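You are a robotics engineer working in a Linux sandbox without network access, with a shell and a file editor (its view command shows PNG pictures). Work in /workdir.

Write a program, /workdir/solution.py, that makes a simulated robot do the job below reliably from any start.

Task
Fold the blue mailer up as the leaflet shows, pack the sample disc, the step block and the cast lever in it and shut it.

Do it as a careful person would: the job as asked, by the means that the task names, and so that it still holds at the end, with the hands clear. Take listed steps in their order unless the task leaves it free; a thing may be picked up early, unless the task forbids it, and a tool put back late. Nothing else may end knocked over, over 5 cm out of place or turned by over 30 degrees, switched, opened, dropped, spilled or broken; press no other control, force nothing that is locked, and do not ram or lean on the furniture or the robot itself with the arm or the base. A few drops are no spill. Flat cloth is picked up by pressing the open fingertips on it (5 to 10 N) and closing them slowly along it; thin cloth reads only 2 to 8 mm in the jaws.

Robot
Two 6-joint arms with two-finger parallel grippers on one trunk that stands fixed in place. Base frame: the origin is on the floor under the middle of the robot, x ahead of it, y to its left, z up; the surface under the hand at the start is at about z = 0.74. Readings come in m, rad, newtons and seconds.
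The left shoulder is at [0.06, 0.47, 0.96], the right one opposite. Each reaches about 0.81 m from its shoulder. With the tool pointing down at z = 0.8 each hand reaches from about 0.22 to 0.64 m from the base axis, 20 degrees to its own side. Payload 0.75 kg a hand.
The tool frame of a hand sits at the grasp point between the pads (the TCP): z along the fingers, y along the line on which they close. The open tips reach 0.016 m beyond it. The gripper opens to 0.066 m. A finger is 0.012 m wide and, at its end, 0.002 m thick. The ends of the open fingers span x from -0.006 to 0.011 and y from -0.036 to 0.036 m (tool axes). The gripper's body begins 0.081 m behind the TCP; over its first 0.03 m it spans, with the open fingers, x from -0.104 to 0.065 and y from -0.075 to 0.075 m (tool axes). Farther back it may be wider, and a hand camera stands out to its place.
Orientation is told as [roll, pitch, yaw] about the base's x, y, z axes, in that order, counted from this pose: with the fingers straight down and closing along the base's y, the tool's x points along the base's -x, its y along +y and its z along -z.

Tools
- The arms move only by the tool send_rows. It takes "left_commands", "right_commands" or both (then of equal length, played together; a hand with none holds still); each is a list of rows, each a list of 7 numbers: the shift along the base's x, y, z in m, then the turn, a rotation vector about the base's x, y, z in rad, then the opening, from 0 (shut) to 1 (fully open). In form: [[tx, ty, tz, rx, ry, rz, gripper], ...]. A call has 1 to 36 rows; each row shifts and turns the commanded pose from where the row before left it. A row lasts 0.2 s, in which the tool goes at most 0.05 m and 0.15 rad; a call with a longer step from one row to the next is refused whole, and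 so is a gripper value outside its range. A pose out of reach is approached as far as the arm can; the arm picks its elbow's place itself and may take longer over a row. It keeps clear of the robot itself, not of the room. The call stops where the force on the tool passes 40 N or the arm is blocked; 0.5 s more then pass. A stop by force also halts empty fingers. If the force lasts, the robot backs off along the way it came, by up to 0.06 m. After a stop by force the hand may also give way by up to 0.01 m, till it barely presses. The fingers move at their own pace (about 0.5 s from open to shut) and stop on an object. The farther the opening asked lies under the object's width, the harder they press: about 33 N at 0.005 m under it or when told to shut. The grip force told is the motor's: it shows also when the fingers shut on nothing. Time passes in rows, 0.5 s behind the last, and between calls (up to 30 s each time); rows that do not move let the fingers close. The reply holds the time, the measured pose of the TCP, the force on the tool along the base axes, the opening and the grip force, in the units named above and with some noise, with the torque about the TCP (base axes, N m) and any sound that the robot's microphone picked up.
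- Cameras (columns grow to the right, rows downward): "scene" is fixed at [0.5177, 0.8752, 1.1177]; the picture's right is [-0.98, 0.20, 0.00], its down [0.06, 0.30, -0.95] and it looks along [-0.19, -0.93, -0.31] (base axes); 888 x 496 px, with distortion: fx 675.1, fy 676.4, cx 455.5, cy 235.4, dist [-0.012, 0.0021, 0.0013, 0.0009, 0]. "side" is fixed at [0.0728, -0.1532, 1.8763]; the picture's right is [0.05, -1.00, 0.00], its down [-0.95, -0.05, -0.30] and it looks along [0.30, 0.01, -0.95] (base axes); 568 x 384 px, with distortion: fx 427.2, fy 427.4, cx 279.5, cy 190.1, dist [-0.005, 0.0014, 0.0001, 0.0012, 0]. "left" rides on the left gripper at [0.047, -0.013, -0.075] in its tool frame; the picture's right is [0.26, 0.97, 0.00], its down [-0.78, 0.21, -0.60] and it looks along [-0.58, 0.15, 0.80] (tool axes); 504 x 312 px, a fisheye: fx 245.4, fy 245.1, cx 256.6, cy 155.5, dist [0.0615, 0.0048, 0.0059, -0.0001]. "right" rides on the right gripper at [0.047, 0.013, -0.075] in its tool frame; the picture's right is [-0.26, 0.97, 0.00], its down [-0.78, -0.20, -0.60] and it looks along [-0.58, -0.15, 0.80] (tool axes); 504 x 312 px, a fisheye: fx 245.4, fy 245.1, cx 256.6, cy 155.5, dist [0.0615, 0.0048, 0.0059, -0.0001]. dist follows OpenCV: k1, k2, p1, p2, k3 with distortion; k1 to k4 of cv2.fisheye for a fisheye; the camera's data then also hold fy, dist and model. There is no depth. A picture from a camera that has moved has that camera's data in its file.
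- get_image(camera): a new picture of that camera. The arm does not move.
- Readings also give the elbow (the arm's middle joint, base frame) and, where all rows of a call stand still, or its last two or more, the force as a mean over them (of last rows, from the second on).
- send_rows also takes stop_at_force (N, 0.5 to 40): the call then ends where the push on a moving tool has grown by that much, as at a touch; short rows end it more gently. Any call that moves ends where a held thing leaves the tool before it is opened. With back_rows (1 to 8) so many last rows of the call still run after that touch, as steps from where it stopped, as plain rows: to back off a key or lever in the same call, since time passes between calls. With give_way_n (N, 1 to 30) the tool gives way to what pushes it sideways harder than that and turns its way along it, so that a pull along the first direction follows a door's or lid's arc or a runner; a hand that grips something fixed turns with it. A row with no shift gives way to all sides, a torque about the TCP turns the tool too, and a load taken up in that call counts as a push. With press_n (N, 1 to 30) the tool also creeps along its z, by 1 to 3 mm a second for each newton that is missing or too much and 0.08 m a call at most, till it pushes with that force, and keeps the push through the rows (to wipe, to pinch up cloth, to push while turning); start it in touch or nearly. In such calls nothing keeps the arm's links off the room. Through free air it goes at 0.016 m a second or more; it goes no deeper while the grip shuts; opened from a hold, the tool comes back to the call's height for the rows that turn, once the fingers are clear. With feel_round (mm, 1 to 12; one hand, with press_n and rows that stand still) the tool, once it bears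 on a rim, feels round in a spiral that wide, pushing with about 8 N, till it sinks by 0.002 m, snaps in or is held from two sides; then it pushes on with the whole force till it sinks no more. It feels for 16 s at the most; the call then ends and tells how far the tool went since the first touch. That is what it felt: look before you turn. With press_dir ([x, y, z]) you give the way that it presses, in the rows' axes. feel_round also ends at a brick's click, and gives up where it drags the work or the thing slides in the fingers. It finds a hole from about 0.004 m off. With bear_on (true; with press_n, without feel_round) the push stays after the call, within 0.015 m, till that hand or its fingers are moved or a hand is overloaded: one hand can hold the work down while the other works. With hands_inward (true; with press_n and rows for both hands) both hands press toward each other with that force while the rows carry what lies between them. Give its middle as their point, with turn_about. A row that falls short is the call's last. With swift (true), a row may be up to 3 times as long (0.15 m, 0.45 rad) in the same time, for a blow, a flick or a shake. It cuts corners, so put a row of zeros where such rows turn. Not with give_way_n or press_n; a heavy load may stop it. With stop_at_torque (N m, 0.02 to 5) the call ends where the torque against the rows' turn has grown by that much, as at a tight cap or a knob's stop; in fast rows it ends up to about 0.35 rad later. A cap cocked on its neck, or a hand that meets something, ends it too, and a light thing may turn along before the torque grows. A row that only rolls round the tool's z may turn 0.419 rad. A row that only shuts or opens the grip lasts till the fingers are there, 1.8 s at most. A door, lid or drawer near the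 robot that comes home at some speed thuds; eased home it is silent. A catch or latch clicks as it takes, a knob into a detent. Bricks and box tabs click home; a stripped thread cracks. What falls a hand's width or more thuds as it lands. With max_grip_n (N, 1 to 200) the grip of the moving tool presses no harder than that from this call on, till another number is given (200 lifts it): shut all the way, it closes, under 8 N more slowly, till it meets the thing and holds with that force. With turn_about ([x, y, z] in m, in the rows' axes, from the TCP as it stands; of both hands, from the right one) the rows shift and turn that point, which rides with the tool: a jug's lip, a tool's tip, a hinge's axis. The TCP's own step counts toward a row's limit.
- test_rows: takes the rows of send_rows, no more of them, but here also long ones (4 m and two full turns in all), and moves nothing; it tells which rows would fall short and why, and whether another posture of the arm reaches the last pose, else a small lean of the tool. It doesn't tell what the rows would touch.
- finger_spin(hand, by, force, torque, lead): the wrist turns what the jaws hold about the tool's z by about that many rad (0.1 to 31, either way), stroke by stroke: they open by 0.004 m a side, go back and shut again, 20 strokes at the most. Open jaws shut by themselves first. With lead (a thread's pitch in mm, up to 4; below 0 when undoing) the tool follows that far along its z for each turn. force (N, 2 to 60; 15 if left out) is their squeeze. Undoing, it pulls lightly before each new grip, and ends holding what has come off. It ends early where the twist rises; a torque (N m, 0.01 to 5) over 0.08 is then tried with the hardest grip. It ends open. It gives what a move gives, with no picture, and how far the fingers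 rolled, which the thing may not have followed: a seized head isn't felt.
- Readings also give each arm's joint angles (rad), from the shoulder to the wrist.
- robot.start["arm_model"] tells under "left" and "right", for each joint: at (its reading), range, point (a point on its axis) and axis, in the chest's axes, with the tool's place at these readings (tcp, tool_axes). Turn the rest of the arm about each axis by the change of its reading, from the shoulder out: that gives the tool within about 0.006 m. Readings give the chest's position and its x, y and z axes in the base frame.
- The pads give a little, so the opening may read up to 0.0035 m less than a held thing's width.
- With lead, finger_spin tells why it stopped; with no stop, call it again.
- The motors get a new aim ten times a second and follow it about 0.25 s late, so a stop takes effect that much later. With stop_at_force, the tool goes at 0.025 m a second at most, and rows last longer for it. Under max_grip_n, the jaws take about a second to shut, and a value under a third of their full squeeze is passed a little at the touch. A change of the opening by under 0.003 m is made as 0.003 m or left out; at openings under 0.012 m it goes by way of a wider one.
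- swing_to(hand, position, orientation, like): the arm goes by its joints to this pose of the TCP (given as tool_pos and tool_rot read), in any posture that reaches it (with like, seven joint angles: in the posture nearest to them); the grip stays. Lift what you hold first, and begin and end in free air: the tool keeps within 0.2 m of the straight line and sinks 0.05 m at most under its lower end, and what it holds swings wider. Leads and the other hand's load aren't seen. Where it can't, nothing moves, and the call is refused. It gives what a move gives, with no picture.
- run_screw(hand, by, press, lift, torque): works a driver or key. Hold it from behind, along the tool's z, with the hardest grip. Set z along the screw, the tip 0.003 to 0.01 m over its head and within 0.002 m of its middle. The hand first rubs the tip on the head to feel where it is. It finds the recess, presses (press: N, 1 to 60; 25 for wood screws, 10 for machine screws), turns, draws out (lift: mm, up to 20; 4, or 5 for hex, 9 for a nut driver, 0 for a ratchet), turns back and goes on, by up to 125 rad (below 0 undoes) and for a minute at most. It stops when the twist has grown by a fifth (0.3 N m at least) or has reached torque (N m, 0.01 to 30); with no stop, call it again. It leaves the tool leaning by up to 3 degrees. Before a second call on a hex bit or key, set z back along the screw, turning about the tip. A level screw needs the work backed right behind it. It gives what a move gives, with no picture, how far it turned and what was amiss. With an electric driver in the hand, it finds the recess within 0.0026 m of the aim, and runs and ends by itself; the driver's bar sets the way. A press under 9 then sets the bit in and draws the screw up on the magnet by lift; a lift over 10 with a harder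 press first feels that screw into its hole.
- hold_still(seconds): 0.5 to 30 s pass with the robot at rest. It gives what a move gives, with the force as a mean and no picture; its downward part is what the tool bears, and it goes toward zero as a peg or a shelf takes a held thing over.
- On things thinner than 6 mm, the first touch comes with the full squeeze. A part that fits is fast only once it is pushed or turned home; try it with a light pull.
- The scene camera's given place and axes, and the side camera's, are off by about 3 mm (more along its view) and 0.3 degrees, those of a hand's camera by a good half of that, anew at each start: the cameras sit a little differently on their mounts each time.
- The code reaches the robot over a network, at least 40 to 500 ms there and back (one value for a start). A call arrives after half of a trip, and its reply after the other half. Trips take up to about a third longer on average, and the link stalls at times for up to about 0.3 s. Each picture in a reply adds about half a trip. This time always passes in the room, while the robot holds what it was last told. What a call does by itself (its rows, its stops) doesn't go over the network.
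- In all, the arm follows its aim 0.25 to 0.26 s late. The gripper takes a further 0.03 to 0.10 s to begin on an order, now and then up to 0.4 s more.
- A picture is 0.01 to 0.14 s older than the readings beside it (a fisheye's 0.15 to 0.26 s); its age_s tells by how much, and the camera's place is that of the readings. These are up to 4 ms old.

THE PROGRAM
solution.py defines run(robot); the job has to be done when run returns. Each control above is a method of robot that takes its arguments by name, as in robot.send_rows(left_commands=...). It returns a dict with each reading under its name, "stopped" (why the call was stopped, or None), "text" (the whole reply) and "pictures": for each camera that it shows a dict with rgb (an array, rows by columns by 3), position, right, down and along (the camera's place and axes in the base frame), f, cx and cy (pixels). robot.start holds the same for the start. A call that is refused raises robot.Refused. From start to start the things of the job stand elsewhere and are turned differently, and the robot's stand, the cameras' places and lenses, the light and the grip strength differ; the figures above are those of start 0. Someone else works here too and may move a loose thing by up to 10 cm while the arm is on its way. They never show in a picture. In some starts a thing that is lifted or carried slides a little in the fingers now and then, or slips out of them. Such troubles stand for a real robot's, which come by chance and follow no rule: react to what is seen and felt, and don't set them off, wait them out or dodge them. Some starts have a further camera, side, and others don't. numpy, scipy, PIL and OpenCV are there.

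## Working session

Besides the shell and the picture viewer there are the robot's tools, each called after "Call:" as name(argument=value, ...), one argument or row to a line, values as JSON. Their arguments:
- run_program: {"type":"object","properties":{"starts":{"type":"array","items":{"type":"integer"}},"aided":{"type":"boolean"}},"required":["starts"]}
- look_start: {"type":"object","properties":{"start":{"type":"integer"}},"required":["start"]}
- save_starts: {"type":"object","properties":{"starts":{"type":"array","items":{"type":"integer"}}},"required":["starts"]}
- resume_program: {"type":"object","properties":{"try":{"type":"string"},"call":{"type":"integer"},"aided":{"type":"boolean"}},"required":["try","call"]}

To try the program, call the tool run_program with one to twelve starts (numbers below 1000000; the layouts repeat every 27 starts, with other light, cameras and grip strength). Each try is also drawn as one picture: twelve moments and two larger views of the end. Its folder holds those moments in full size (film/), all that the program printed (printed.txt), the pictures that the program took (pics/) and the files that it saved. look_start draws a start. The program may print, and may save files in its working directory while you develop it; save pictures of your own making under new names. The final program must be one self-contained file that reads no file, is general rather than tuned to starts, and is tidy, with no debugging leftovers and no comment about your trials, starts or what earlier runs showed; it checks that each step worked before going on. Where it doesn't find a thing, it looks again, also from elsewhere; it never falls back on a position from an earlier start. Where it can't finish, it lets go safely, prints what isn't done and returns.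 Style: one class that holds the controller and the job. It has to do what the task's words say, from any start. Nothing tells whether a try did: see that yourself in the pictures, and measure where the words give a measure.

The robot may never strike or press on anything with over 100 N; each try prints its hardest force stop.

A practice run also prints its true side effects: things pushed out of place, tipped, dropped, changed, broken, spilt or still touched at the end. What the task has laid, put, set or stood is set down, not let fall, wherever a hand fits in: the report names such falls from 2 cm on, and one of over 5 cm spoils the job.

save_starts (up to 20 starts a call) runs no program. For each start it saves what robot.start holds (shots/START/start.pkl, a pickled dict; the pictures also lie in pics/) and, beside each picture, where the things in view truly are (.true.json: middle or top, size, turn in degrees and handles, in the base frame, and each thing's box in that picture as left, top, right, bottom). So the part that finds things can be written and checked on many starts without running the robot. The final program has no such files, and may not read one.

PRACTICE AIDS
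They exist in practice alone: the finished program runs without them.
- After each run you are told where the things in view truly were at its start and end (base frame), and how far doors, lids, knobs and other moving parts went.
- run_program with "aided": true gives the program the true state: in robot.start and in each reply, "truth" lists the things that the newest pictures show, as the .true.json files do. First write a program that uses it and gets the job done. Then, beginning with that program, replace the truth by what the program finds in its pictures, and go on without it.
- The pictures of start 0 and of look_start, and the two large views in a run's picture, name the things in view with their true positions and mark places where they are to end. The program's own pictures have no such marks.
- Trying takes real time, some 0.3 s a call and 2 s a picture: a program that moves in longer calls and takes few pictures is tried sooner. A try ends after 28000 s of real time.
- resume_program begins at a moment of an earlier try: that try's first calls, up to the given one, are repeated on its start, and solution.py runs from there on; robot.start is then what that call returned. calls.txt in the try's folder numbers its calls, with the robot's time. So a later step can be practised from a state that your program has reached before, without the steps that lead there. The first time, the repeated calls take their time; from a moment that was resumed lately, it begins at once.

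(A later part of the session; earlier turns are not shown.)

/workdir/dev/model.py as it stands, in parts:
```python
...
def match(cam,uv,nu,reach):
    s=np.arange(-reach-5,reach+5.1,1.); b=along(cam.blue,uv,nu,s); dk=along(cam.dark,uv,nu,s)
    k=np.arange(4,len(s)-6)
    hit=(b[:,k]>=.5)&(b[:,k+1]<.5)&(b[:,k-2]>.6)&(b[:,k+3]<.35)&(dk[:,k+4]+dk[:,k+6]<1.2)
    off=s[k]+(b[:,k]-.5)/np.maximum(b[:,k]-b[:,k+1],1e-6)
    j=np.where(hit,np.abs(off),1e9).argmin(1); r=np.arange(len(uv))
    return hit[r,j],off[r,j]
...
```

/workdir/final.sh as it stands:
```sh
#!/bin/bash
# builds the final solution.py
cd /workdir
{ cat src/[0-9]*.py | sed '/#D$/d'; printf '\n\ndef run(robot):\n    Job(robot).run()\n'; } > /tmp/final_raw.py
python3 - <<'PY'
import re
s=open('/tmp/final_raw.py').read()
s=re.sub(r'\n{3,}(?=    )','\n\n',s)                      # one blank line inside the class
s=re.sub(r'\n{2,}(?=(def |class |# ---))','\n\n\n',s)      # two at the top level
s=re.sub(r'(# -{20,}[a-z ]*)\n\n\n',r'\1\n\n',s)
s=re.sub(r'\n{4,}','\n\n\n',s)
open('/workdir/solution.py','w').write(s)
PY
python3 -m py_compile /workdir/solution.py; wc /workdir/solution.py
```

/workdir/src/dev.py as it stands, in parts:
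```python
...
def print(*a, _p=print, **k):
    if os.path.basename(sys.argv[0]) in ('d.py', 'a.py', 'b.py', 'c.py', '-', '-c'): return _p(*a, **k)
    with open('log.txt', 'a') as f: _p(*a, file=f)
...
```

```bash
cd /workdir; python3 - <<'EOF'
import glob,re,numpy as np
R={}
for f in sorted(glob.glob('runs/088_*/log.txt')+glob.glob('runs/09[28]_*/log.txt')):
    for l in open(f):
        m=re.match(r'(found|spy|in box) (\d+)',l)
        if not m: continue
        for k,sc,x,y,rest in re.findall(r'\| (\w+) ([\d.]+) \((-?\d+),(-?\d+),-?\d+\)( d\([^)]*\))?',l):
            R.setdefault((m[1],k),[]).append((float(sc),f.split('/')[1][:13],m[2],x,y,rest))
for k,v in sorted(R.items()):
    v.sort(); print(k,len(v),'median',v[len(v)//2][0]); 
    for e in v[:4]:
        if e[0]<0.74: print('     ',*e)
EOF
```

```text
('found', 'block') 28 median 0.89
      0.71 098_start2026 41 614 72  d(-3,-6,-3)
('found', 'disc') 25 median 0.83
      0.6 092_start178 57 636 66  d(8,0,0)
      0.61 092_start178 41 636 66  d(8,0,0)
      0.64 098_start1020 41 582 98  d(-3,5,0)
      0.66 098_start2022 41 692 146  d(8,-1,0)
('found', 'lever') 30 median 0.91
      0.64 088_start0 81 594 -310  d(6,2,0)
('in box', 'block') 37 median 0.69
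      0.3 088_start10 630 316 -94  d(36,-262,36)
      0.54 098_start2022 570 326 0  d(5,4,2)
      0.59 088_start10 700 340 -2  d(12,8,-2)
      0.6 088_start8 567 326 -6  d(4,4,3)
('in box', 'disc') 55 median 0.82
      0.68 098_start2022 537 316 -62  d(2,-3,0)
      0.7 088_start10 700 318 -56  d(-2,1,0)
      0.7 092_start94 548 318 -68  d(-2,-4,0)
      0.71 098_start1017 579 320 -66  d(8,-5,0)
('in box', 'lever') 18 median 0.88
('spy', 'block') 44 median 0.92
      0.7 092_start38 50 464 308  d(6,-6,1)
('spy', 'disc') 49 median 0.95
      0.27 092_start94 89 532 218  d(0,-2,0)
      0.42 088_start5 527 406 432  d(98,58,0)
('spy', 'lever') 50 median 0.91
      0.0 098_start1017 596 350 -432  d(70,12,85)
      0.22 092_start178 50 452 -430  d(9,3,2)
      0.25 088_start0 74 596 -312  d(8,0,0)
      0.72 088_start0 83 592 -312  d(4,0,0)
```

```bash
cd /workdir && ./final.sh && python3 /tmp/c.py; wc -l solution.py; md5sum solution.py; grep -n "0\.6\b\|0\.55" src/25_parts.py src/40_steps.py src/55_pack.py | head -20
```

```text
 1581  9842 80889 /workdir/solution.py
undefined set()
undefined attrs set()
long lines []
['                print(f"{name}: {trouble}")', '            print("Not done: " + ", ".join(stage[0] for stage in stages))']
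1581 solution.py
d8c8d76ff708a0cf9f278a448b3580e3  solution.py
src/40_steps.py:60:            friction = 0.55 * press * unit(place(hand, share + 0.01) - place(hand, share)) * (share > 0)
src/55_pack.py:23:            missing = [name for name in names if found[name][0] < 0.6]
src/55_pack.py:177:        if score > 0.55 and np.linalg.norm(self.room("left", 0, 0, 0)[:2] - before) < 15:
```

```bash
cd /workdir && sed -n 1,520p solution.py
```

```text
"""Fold the blue mailer, pack three parts in it and shut it.

Lengths are in mm and angles in degrees; only the calls to the robot use m and rad.
Box frame: origin under the middle of the base panel, x toward the lid, y to the left, z up.
A hand pose is [x, y, z, lean_x, lean_y, spin, opening, fx, fy, fz]: the point between the
fingertips, the lean of the fingers from straight down, the heading of the gripper's bulky side,
the opening, and the force in N with which the fingertips are to push there.
"""
import re
from contextlib import suppress
from itertools import permutations
from types import SimpleNamespace

import cv2
import numpy as np
from scipy.spatial.transform import Rotation

HANDS = ("left", "right")
CAMERAS = ("left", "right", "scene")
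SIDE = {"left": 1, "right": -1}
OTHER = {"left": "right", "right": "left"}
TABLE = 740.0
JAWS = 66.0
TIP = np.array([4.0, 0.0, 16.0])
TOOL_DOWN = np.diag([-1.0, 1.0, -1.0])
DEAD_BAND = np.array([0.12, 0.62, 0.33, 0.15, 0.25, 0.12])
STIFFNESS = np.array([1190.0, 3900.0, 3700.0, 850.0, 2100.0, 500.0])  # N mm per degree
UP = np.array([0.0, 0.0, 1.0])
PLACE = ("x", "y", "yaw")
WIDTHS = {"disc": 48.6, "block": 29.2, "lever": 30.2}
STATIONS = {"walls": (380, 45, 85), "left": (345, 15, -15), "right": (342, -20, 15), "lid": (330, -50, 12)}
LOCKED_SIDE = {"outer": 90, "top": 82, "inner": 98, "front ear": 90, "back ear": 90}
SLOTS = {"disc": (-16, 0), "block": (6, 48), "lever": (6, -50)}


def sin(a):
    return np.sin(np.radians(a))


def cos(a):
    return np.cos(np.radians(a))


def heading(v):
    return float(np.degrees(np.arctan2(v[1], v[0])))


def wrap(a, middle=0.0, period=360.0):
    return (a - middle + period / 2) % period - period / 2 + middle


def unit(v):
    return np.asarray(v, float) / np.linalg.norm(v)


def turn(v):
    """Rotation matrix of a rotation vector in degrees."""
    return cv2.Rodrigues(np.radians(np.asarray(v, float)))[0]


def turn_of(R):
    return Rotation.from_matrix(R).as_rotvec(degrees=True)


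# ---------------------------------------------------------------------------------- arms

def hand_pose(x, y, z, lean_x=0.0, lean_y=0.0, spin=0.0, opening=0.0, force=(0, 0, 0)):
    return np.array([x, y, z, lean_x, lean_y, spin, opening, *force], float)


def changed(pose, shift=(0, 0, 0), opening=None, force=(0, 0, 0)):
    return hand_pose(*pose[:3] + shift, *pose[3:6], pose[6] if opening is None else opening, force)


def rows_for(step, speed):
    """How many rows a change of a hand pose takes."""
    shift, lean, force = (np.linalg.norm(part) for part in (step[:3], step[3:5], step[7:]))
    return int(np.ceil(max(shift / (speed * 0.2), (lean + abs(step[5])) / 6.5, abs(step[6]) / 23, force / 6, 1)))


def attitude(pose):
    return turn([pose[4], -pose[3], 0]) @ turn(UP * pose[5]) @ TOOL_DOWN


def pose_of(hand, tip, R, opening):
    z = R[:, 2]
    lean = z[:2] * np.degrees(np.arccos(np.clip(-z[2], -1, 1))) / (np.hypot(*z[:2]) + 1e-9)
    spin = heading(turn([-lean[1], lean[0], 0]) @ -R[:, 0])
    return unwound(hand, hand_pose(*tip, *lean, spin, opening))


def shoulder_of(hand):
    return np.array([60.0, 470.0 * SIDE[hand], 960.0])


def joint_axes(hand, tip, R):
    """Axis and a point on it for the six joints, from the shoulder out."""
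    shoulder = shoulder_of(hand)
    wrist = tip - R @ (TIP + [0, 0, 200])
    span = wrist - shoulder
    reach = np.linalg.norm(span)
    out = unit([span[0], span[1], 0])
    rise = np.arcsin(span[2] / reach) + np.arccos(min(1.0, (reach ** 2 + 306 ** 2 - 300 ** 2) / (612 * reach)))
    elbow = shoulder + 306 * (out * np.cos(rise) + UP * np.sin(rise))
    across, forearm = np.cross(UP, out), unit(wrist - elbow)
    return [(UP, shoulder), (across, shoulder), (across, elbow), (forearm, wrist),
            (unit(np.cross(forearm, R[:, 2])), wrist), (R[:, 2], wrist)]


def arm_span(hand, pose):
    """The distance from the shoulder to the wrist."""
    axes = joint_axes(hand, pose[:3], attitude(pose))
    return np.linalg.norm(axes[3][1] - axes[0][1])


def unwound(hand, pose):
    """The pose with the whole turns of its spin chosen as the wrist's last joint needs them."""
    R = attitude(pose)
    axes = [axis for axis, _ in joint_axes(hand, pose[:3], R)]
    roll = np.degrees(np.arctan2(np.cross(axes[4], R[:, 1]) @ axes[5], axes[4] @ R[:, 1]))
    return np.r_[pose[:5], wrap(pose[5], heading(axes[1]) - 90 - roll), pose[6:]]


def true_frame(hand, tip, R, offsets):
    """Where a hand that reads (tip, R) is, given the errors of its joint readings."""
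    for (axis, point), offset in reversed(list(zip(joint_axes(hand, tip, R), offsets))):
        Q = turn(axis * offset)
        tip, R = point + Q @ (tip - point), Q @ R
    return tip, R


def read_frame(hand, tip, R, offsets):
    """The inverse of true_frame."""
    p, Q = tip, R
    for _ in range(4):
        p1, Q1 = true_frame(hand, p, Q, offsets)
        p, Q = p + tip - p1, R @ Q1.T @ Q
    return p, Q


# ------------------------------------------------------------------------------- cameras

def white_balance(data):
    """Gains that make the robot's own grey, which fills the darkest quarter of a picture, neutral."""
    rgb = cv2.GaussianBlur(np.asarray(data["rgb"], np.float32), (0, 0), 1.5).reshape(-1, 3) + 0.1
    darkest = rgb[rgb.sum(1) <= np.percentile(rgb.sum(1), 25)]
    return 1 / np.median(darkest / darkest.mean(1, keepdims=True), 0)


def make_camera(data, gains):
    """A camera's geometry, and its picture as maps of brightness, of warm against blue and of the grey robot."""
    u, _, v = np.linalg.svd(np.stack([data["right"], data["down"], data["along"]], 1))
    smooth = cv2.GaussianBlur(np.minimum(np.asarray(data["rgb"], np.float32) * gains, 255 * gains.min()), (0, 0), 0.7)
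    light, tint = smooth.mean(-1), smooth[..., 2] - smooth[..., 0]
    warmth = -tint / (3 * light + 20)
    blue = warmth / (np.percentile(warmth[warmth < -0.11], 40) if (warmth < -0.11).sum() > 50 else -0.2)
    dark = (light < 0.4 * np.percentile(light, 90)) & (np.abs(blue) < 0.4)
    grey = dark | (light < 0.7 * np.percentile(light, 90)) & (np.abs(warmth) < 0.03)
    votes = np.where(blue > 0.5, 1, dark - 1.0).astype(np.float32)
    return SimpleNamespace(p=np.array(data["position"]) * 1000, R=u @ v, fisheye=data.get("model") == "fisheye",
                           f=np.array([data["f"], data.get("fy", data["f"])]), c=np.array([data["cx"], data["cy"]]),
                           k=np.array(data.get("dist", [0.0] * 5), float),
                           light=light, tint=tint, warmth=warmth, blue=blue,
                           dark=dark.astype(np.float32), grey=grey.astype(np.float32),
                           votes=cv2.resize(votes, None, fx=0.5, fy=0.5, interpolation=cv2.INTER_AREA))


def shifted(cam, twist):
    """The camera moved by twist: a shift, and a turn about its pivot."""
    Q = turn(twist[3:])
    return SimpleNamespace(**{**vars(cam), "R": Q @ cam.R, "p": cam.pivot + Q @ (cam.p - cam.pivot) + twist[:3]})


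def project(cam, points):
    q, k = (points - cam.p) @ cam.R, cam.k
    if cam.fisheye:
        r = np.hypot(q[..., :1], q[..., 1:2]) + 1e-9
        t = np.arctan2(r, q[..., 2:])
        return cam.c + cam.f * q[..., :2] * t * np.polyval([*k[3::-1], 1], t * t) / r
    a, b = np.moveaxis(q[..., :2] / np.maximum(q[..., 2:], 1.0), -1, 0)
    r2 = np.minimum(a * a + b * b, 2.0)
    g = np.polyval([k[4], k[1], k[0], 1], r2)
    return cam.c + cam.f * np.stack([a * g + 2 * k[2] * a * b + k[3] * (r2 + 2 * a * a),
                                     b * g + k[2] * (r2 + 2 * b * b) + 2 * k[3] * a * b], -1)


def rays(cam, pixels):
    m = (np.asarray(pixels, float) - cam.c) / cam.f
    if cam.fisheye:
        d = np.linalg.norm(m, axis=1, keepdims=True) + 1e-9
        t = d
        for _ in range(10):
            t = d / np.polyval([*cam.k[3::-1], 1], t * t)
        return np.c_[np.sin(t) * m / d, np.cos(t)] @ cam.R.T
    q = np.c_[cv2.undistortPoints(m[:, None], np.eye(3), cam.k)[:, 0], np.ones(len(m))]
    return q / np.linalg.norm(q, axis=1, keepdims=True) @ cam.R.T


def sample(image, pixels, outside=None):
    q = pixels.astype(np.float32)
    border = dict(borderMode=cv2.BORDER_REPLICATE) if outside is None else dict(borderValue=outside)
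    return cv2.remap(image, q[..., 0], q[..., 1], cv2.INTER_LINEAR, **border)


# -------------------------------------------------------------------------------- mailer

HALF = 1.4


def mailer_panels():
    """For each panel of the flat blank: its parent, a point and the axis of its crease, its outline."""
    table = {
        "base": (None, (0, 0), (0, 0), [(-61.5, -98.3), (61.5, -98.3), (61.5, 98.3), (-61.5, 98.3)]),
        "front": ("base", (-61.5, 0), (0, 1), [(-61.5, -95), (-61.5, 95), (-130.7, 95), (-130.7, -95)]),
        "back": ("base", (61.5, 0), (0, -1), [(61.5, -95), (130.7, -95), (130.7, 95), (61.5, 95)]),
        "lid": ("back", (130.7, 0), (0, -1), [(130.7, -87.2), (250.4, -87.2), (250.4, 87.2), (130.7, 87.2)]),
        "tuck": ("lid", (250.4, 0), (0, -1), [(250.4, -82.5), (291, -82.5), (302, -79.5), (310, -71.5), (313, -60.5),
                                              (313, 60.5), (310, 71.5), (302, 79.5), (291, 82.5), (250.4, 82.5)])}
    ear = [(65, 95), (128.5, 95), (126, 128.5), (112.5, 152.5), (68, 152.5), (65, 149)]
    for hand, s in SIDE.items():
        for name, parent, y, outline in (
                ("outer", "base", 98.3, [(-63, 98.3), (63, 98.3), (63, 167.2), (-63, 167.2)]),
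                ("top", hand + " outer", 167.2, [(-58.5, 167.2), (58.5, 167.2), (58.5, 174.1), (-58.5, 174.1)]),
                ("inner", hand + " top", 174.1, [(-58.5, 174.1), (58.5, 174.1), (55.7, 242), (-55.7, 242)]),
                ("back ear", "back", 95, ear),
                ("front ear", "front", 95, [(-a, b) for a, b in ear]),
                ("wing", "lid", 87.2, [(134.5, 87.2), (243.5, 87.2), (222.5, 147), (184.5, 147), (165, 132),
                                       (152, 119), (143, 108), (137, 97)])):
            table[f"{hand} {name}"] = (parent, (0, s * y), (s, 0), [(a, s * b) for a, b in outline])
    panels = {}
    for name, (parent, point, axis, outline) in table.items():
        corners = np.array(outline, float)
        if cv2.contourArea(corners.astype(np.float32), True) < 0:
            corners = corners[::-1]
        panels[name] = SimpleNamespace(parent=parent, point=np.array([*point, 0.0]), axis=np.array([*axis, 0.0]),
                                       corners=corners, chain=[name] + (panels[parent].chain if parent else []))
    return panels


def edge_samples(step, phase):
    """Points along all panel edges: panel index, place and direction on the flat blank."""
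    rows = []
    for i, panel in enumerate(PANELS.values()):
        for a, b in zip(panel.corners, np.roll(panel.corners, -1, 0)):
            n = max(1, int(np.linalg.norm(b - a) / step))
            rows += [(i, *(a + (b - a) * (j + phase) / n), 0, *unit(b - a), 0) for j in range(n)]
    rows = np.array(rows)
    return rows[:, 0].astype(int), rows[:, 1:4], rows[:, 4:]


PANELS = mailer_panels()
NAMES = list(PANELS)
EDGE_PANEL, EDGE_POINT, EDGE_WAY = edge_samples(5.0, 0.5)
RIM_PANEL, RIM_POINT, _ = edge_samples(35.0, 0.0)


def panel_frames(box):
    """Rotations and shifts that take points of the flat blank to the room, one for each panel."""
    Rs, ts = [turn(UP * box["yaw"])], [np.array([box["x"], box["y"], TABLE + HALF])]
    for name in NAMES[1:]:
        panel = PANELS[name]
        R, t = Rs[NAMES.index(panel.parent)], ts[NAMES.index(panel.parent)]
        Q = turn(panel.axis * box[name])
        Rs.append(R @ Q)
        ts.append(t + R @ (panel.point - Q @ panel.point))
    return np.array(Rs), np.array(ts)


def first_hit(frames, origin, directions, grow=0.0):
    """Distance to the first panel on each ray, and that panel's index or -1."""
    depth, who = np.full(len(directions), np.inf), np.full(len(directions), -1)
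    for i, (R, t, panel) in enumerate(zip(*frames, PANELS.values())):
        a, d = R.T @ (origin - t), directions @ R
        s = (np.sign(a[2]) * HALF - a[2]) / np.where(np.abs(d[:, 2]) < 1e-9, 1e-9, d[:, 2])
        edges = np.roll(panel.corners, -1, 0) - panel.corners
        normals = edges[:, ::-1] * [1, -1] / np.linalg.norm(edges, axis=1, keepdims=True)
        beyond = (a[:2] + s[:, None] * d[:, :2]) @ normals.T - (panel.corners * normals).sum(1)
        hit = (s > 0) & (s < depth) & (beyond.max(1) < grow)
        depth[hit], who[hit] = s[hit], i
    return depth, who


def visible_edges(frames, cam, only=None):
    """The points of the mailer's outline, or of one panel's edges, that the camera sees, with pixels and normals."""
    Rs, ts = frames
    facing = np.sign(np.einsum("nj,nj->n", Rs[:, :, 2], cam.p - ts))[EDGE_PANEL, None]
    points = np.einsum("nij,nj->ni", Rs[EDGE_PANEL], EDGE_POINT + facing * HALF * UP) + ts[EDGE_PANEL]
    pixels = project(cam, points)
    way = project(cam, points + np.einsum("nij,nj->ni", Rs[EDGE_PANEL], EDGE_WAY)) - pixels
    normals = way[:, ::-1] * [-1, 1] * facing / (np.linalg.norm(way, axis=1, keepdims=True) + 1e-9)
    keep = (pixels > 3).all(1) & (pixels < np.array(cam.light.shape[::-1]) - 4).all(1)
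    keep &= (points - cam.p) @ cam.R[:, 2] > 10
    if only:
        keep &= EDGE_PANEL == NAMES.index(only)
    edges = SimpleNamespace(panel=EDGE_PANEL[keep], points=points[keep], pixels=pixels[keep], normals=normals[keep])
    if not keep.any():
        return None
    distance = np.linalg.norm(edges.points - cam.p, axis=1)
    seen = first_hit(frames, cam.p, (edges.points - cam.p) / distance[:, None])[0] > distance - 4
    if not only:
        seen &= first_hit(frames, cam.p, rays(cam, edges.pixels - 2 * edges.normals))[1] >= 0
        seen &= first_hit(frames, cam.p, rays(cam, edges.pixels + 3 * edges.normals), 1.5)[1] < 0
    return SimpleNamespace(**{k: v[seen] for k, v in vars(edges).items()}) if seen.any() else None


def ear_angle(box, name, cams):
    """The angle of an ear that stands in front of blue card, found by its pale cut edge; None if none is seen."""
    def pale(angle, cam):
        edges = visible_edges(panel_frames({**box, name: angle}), cam, name)
        if edges is None:
            return 0.0
        blue = sample(cam.blue, edges.pixels[:, None] + np.arange(-3.0, 3.1)[None, :, None] * edges.normals[:, None])
        beside = np.minimum(blue[:, 0], blue[:, -1])
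        paler = np.clip((beside - blue[:, 2:-2].min(1)) / 0.3, 0, 1)
        return (paler * (beside > 0.5) * (edges.points[:, 2] > TABLE + 8)).sum()

    angles = np.arange(30.0, 150.0, 3.0)
    scores = np.array([sum(pale(angle, cam) for cam in cams) for angle in angles])
    return float(angles[scores.argmax()]) if scores.max() > np.median(scores) + 4 else None


def edge_offsets(cam, edges, reach):
    """For each edge point: how far off the nearest rim of blue card is, or nan, and whether the view of it is free."""
    steps = np.arange(-reach - 5, reach + 5.1)
    lines = edges.pixels[:, None] + steps[None, :, None] * edges.normals[:, None]
    blue, tint, dark = (sample(image, lines) for image in (cam.blue, cam.tint, cam.dark))
    k = np.arange(4, len(steps) - 6)
    rim = ((blue[:, k] >= 0.5) & (blue[:, k + 1] < 0.5) & (blue[:, k - 2] > 0.6) & (blue[:, k + 3] < 0.35)
           & (dark[:, k + 4] + dark[:, k + 6] < 1.2))
    contrast = np.maximum(tint[:, k - 2] - tint[:, k + 3], 1e-3)
    width = sum(np.clip((tint[:, k + i] - tint[:, k + 3]) / contrast, 0, 1) for i in (-1, 0, 1, 2))
    offsets = np.where(rim, steps[k] - 1.5 + width, 1e9)
    nearest = offsets[np.arange(len(offsets)), np.abs(offsets).argmin(1)]
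    middle = len(steps) // 2
    clear = (sample(cam.grey, lines)[:, middle - 2] < 0.5) & (dark[:, middle + 4] < 0.5)
    return np.where(nearest < 1e8, nearest, np.nan), clear


def fit_mailer(box, free, cams, shared=(), reaches=(20, 12, 8, 5, 3, 3)):
    """Fit the mailer's outline to pictures.

    free gives the spread of each quantity of box that may change, shared the spread of unknowns that move
    the cameras through each camera's matrix `lever`. Each camera may also move by its own `slack`.
    """
    keys, n = list(free), len(free) + len(shared)
    spread = np.concatenate([list(free.values()), shared] + [cam.slack for cam in cams])
    x = np.zeros(len(spread))
    for reach in reaches:
        now = {**box, **{k: box[k] + d for k, d in zip(keys, x * spread)}}
        frames = Rs, ts = panel_frames(now)
        rows, misses, expected = [np.zeros((0, len(x)))], [np.zeros(0)], 0
        for j, cam in enumerate(cams):
            lever = np.zeros((6, len(x)))
            lever[:, n + 6 * j:n + 6 * j + 6] = np.eye(6)
            if len(shared):
                lever[:, len(keys):n] = cam.lever
            cam = shifted(cam, lever @ (x * spread))
            edges = visible_edges(frames, cam)
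            if edges is None:
                continue
            miss, clear = edge_offsets(cam, edges, reach)
            expected += clear.sum()
            slope = np.stack([((project(cam, edges.points + e) - edges.pixels) * edges.normals).sum(1)
                              for e in np.eye(3) * 0.1], 1) * 10
            J = -np.c_[slope, np.radians(np.cross(edges.points - cam.pivot, slope))] @ lever
            for i, key in enumerate(keys):
                if key in ("x", "y"):
                    J[:, i] = slope[:, "xy".index(key)]
                elif key == "yaw":
                    J[:, i] = np.radians(np.cross(edges.points - ts[0], slope)[:, 2])
                else:
                    m, panel = NAMES.index(key), PANELS[key]
                    carried = np.array([key in p.chain for p in PANELS.values()])[edges.panel]
                    arm = edges.points - Rs[m] @ panel.point - ts[m]
                    J[:, i] = np.radians(np.cross(arm, slope) @ Rs[m] @ panel.axis) * carried
            rows.append(J[np.isfinite(miss)] * spread)
            misses.append(miss[np.isfinite(miss)])
        J, miss, step, scale = np.concatenate(rows), np.concatenate(misses), np.zeros(len(x)), max(reach / 4, 0.8)
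        for _ in range(6):
            weight = 1 / (1 + ((miss - J @ step) / scale) ** 2) / (3 * scale) ** 2
            H = J.T @ (J * weight[:, None]) + np.eye(len(x))
            step = np.linalg.solve(H, J.T @ (weight * miss) - x)
        x += step
    good = int((np.abs(miss - J @ step) < 1.5).sum())
    return SimpleNamespace(box={**box, **{k: float(box[k] + d) for k, d in zip(keys, x * spread)}},
                           shared=(x * spread)[len(keys):n], good=good, share=good / max(expected, 1),
                           doubt=dict(zip(keys, np.sqrt(np.diag(np.linalg.inv(H))) * spread)))


def overlap(box, cams):
    """How many more pixels of blue card than of anything else the mailer would cover."""
    Rs, ts = panel_frames(box)
    points = np.einsum("nij,nj->ni", Rs[RIM_PANEL], RIM_POINT) + ts[RIM_PANEL]
    total = 0.0
    for cam in cams:
        pixels = np.round(np.clip(project(cam, points), -3000, 3000) * 8 - 4).astype(np.int32)
        mask = np.zeros(cam.votes.shape, np.uint8)
        for i in range(len(NAMES)):
            cv2.fillPoly(mask, [pixels[RIM_PANEL == i]], 1, shift=4)
        total += cv2.mean(cam.votes, mask)[0] * cv2.countNonZero(mask)
    return total


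def scan_mailer(guess, free, cams):
    """Move the quantities named in free, one at a time, to where the mailer covers the blue pixels best."""
    ways = [{key: 1} for key in free]
    ways += [{key: 1, PANELS[key].parent: -1} for key in ("lid", "tuck") if key in free and PANELS[key].parent in free]

    def score(box):
        surprise = sum(np.log1p(((box[key] - guess[key]) / spread) ** 2) for key, spread in free.items())
        return overlap(box, cams) - 20 * surprise

    best, top = guess, score(guess)
    for steps in ((0.5, 1, 1.6, 2.3, 3, 4, 5), (0.3, 0.7, 1.2, 2), (0.15, 0.4, 0.8)):
        for way in ways:
            start, spread = best, min(free[key] for key in way)
            for step in np.r_[steps, np.negative(steps)] * spread:
                box = {**start, **{key: start[key] + sign * step for key, sign in way.items()}}
                possible = all(-100 < box[key] < (100 if "outer" in key else 175) for key in way if key in PANELS)
                value = score(box) if possible else -np.inf
                if value > top:
                    best, top = box, value
    return best


def table_map(cam, z, step):
    """A grid over the table at height z, and its pixels."""
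    x, y = np.meshgrid(np.arange(60, 780, step), np.arange(-600, 600, step), indexing="ij")
    points = np.stack([x, y, np.full_like(x, z)], -1).astype(float)
    pixels = project(cam, points)
    pixels[(points - cam.p) @ cam.R[:, 2] < 10] = -9
    return points, pixels


def search_blank(cams, step=5):
    """Place and heading of the flat blank, by sliding its shape over a top view of all that is blue."""
    votes = 0
    for cam in cams:
        points, pixels = table_map(cam, TABLE + 2 * HALF, step)
        votes = votes + sample(np.where(cam.blue > 0.5, 1, cam.dark - 1).astype(np.float32), pixels, 0)
    size = 330 // step
    votes = cv2.copyMakeBorder(votes, *[size] * 4, cv2.BORDER_CONSTANT, value=0)
    best = (-np.inf,)
    for yaw in range(-180, 180, 3):
        shape = np.zeros((2 * size + 1,) * 2, np.float32)
        for panel in PANELS.values():
            corners = (panel.corners @ turn(UP * yaw)[:2, :2].T)[:, ::-1] / step + size
            cv2.fillConvexPoly(shape, np.round(corners * 16).astype(np.int32), 1.0, shift=4)
        _, score, _, (j, i) = cv2.minMaxLoc(cv2.matchTemplate(votes, shape, cv2.TM_CCORR))
        best = max(best, (score, *points[i, j, :2], yaw))
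    return {**dict.fromkeys(NAMES[1:], 0.0), **dict(zip(("x", "y", "yaw"), map(float, best[1:])))}


# --------------------------------------------------------------------------------- parts

OUTLINES = {"disc": [(25 * cos(a), 25 * sin(a)) for a in range(0, 360, 15)],
            "block": [(-41, -15), (41, -15), (41, 15), (-41, 15)],
            "lever": [(-36, -11), (-31, -17.5), (31, -13), (36, -8), (36, 8), (31, 13), (-31, 17.5), (-36, 11)]}


def part_votes(cam, pixels):
    """At the pixels: 1 for a grey part or its yellow label, -1 for table or card, 0 for the dark robot."""
    seen, lit = sample(cam.warmth, pixels, 9), cam.light > 0.45 * np.percentile(cam.light, 90)
    bright = seen[sample(lit.astype(np.float32), pixels, 0) > 0.9]
    table = max(np.arange(0.045, 0.16, 0.004),
                key=lambda level: (abs(bright - level) < 0.012).sum() + 0.2 * (abs(seen - level + 0.29) < 0.02).sum())
    warmth, square = cam.warmth - table, np.ones((3, 3))
    grey = (-0.16 < warmth) & (warmth < -0.045)
    dark = cv2.dilate((grey & ~lit).astype(np.uint8), square)
    label = cv2.dilate((warmth > 0.08).astype(np.uint8), square, iterations=2)
    return sample(np.where(dark, 0, np.where(grey | label, 1, -1)).astype(np.float32), pixels, 0)


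def search_parts(cams, names, wanted, step=2):
    """Fit the parts to a top view of the table where wanted(points) holds: name -> (score, x, y, heading)."""
    total, weight, size = 0, 1e-6, 56 // step
    for cam in cams:
        points, pixels = table_map(cam, TABLE + 9, step)
        votes = part_votes(cam, pixels)
        trust = ((cam.p[2] - TABLE) * 100 / ((points - cam.p) ** 2).sum(-1)) ** 2
        total, weight = total + votes * trust, weight + abs(votes) * trust
    view = cv2.copyMakeBorder((total / weight).astype(np.float32), *[size] * 4, cv2.BORDER_CONSTANT, value=0)
    scores, axes, allowed = {}, {}, wanted(points)
    for name in names:
        headings, maps = np.arange(0, {"disc": 1, "block": 180, "lever": 360}[name], 5), []
        for axis in headings:
            corners = (np.array(OUTLINES[name]) @ turn(UP * axis)[:2, :2].T)[:, ::-1] / step + size
            inside = np.zeros((2 * size + 1,) * 2, np.float32)
            cv2.fillConvexPoly(inside, np.round(corners * 16).astype(np.int32), 1, shift=4)
            ring = inside - cv2.dilate(inside, cv2.getStructuringElement(cv2.MORPH_ELLIPSE, (24 // step + 1,) * 2))
            a, b = (cv2.matchTemplate(view, shape / abs(shape).sum(), cv2.TM_CCORR) for shape in (inside, ring))
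            maps.append(np.maximum(a, 0) * np.maximum(b, 0) * allowed)
        scores[name], axes[name] = np.sqrt(np.max(maps, 0)), headings[np.argmax(maps, 0)]

    def assign(order):
        found, free = {}, np.ones(points.shape[:2])
        for name in order:
            at = np.unravel_index((scores[name] * free).argmax(), free.shape)
            found[name] = (float(scores[name][at]), *points[at][:2], float(axes[name][at]))
            free *= np.linalg.norm(points - points[at], axis=-1) > 28
        return found

    return max(map(assign, permutations(names)), key=lambda found: sum(place[0] ** 2 for place in found.values()))


class Trouble(Exception):
    """A step did not go as planned."""


class Job:
    """The controller and the job."""

    def __init__(self, robot):
        self.robot = robot
        self.reading = {k: v for k, v in robot.start.items() if k != "pictures"}
        self.offsets = {hand: np.zeros(6) for hand in HANDS}
        self.mounts, self.gains = {name: np.zeros(6) for name in CAMERAS}, {}
        self.sent, self.goal, self.lead = {}, {}, {hand: np.zeros(6) for hand in HANDS}
        for hand in HANDS:
            self.restart(hand, self.reading[hand + "_width"] * 1000)
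```

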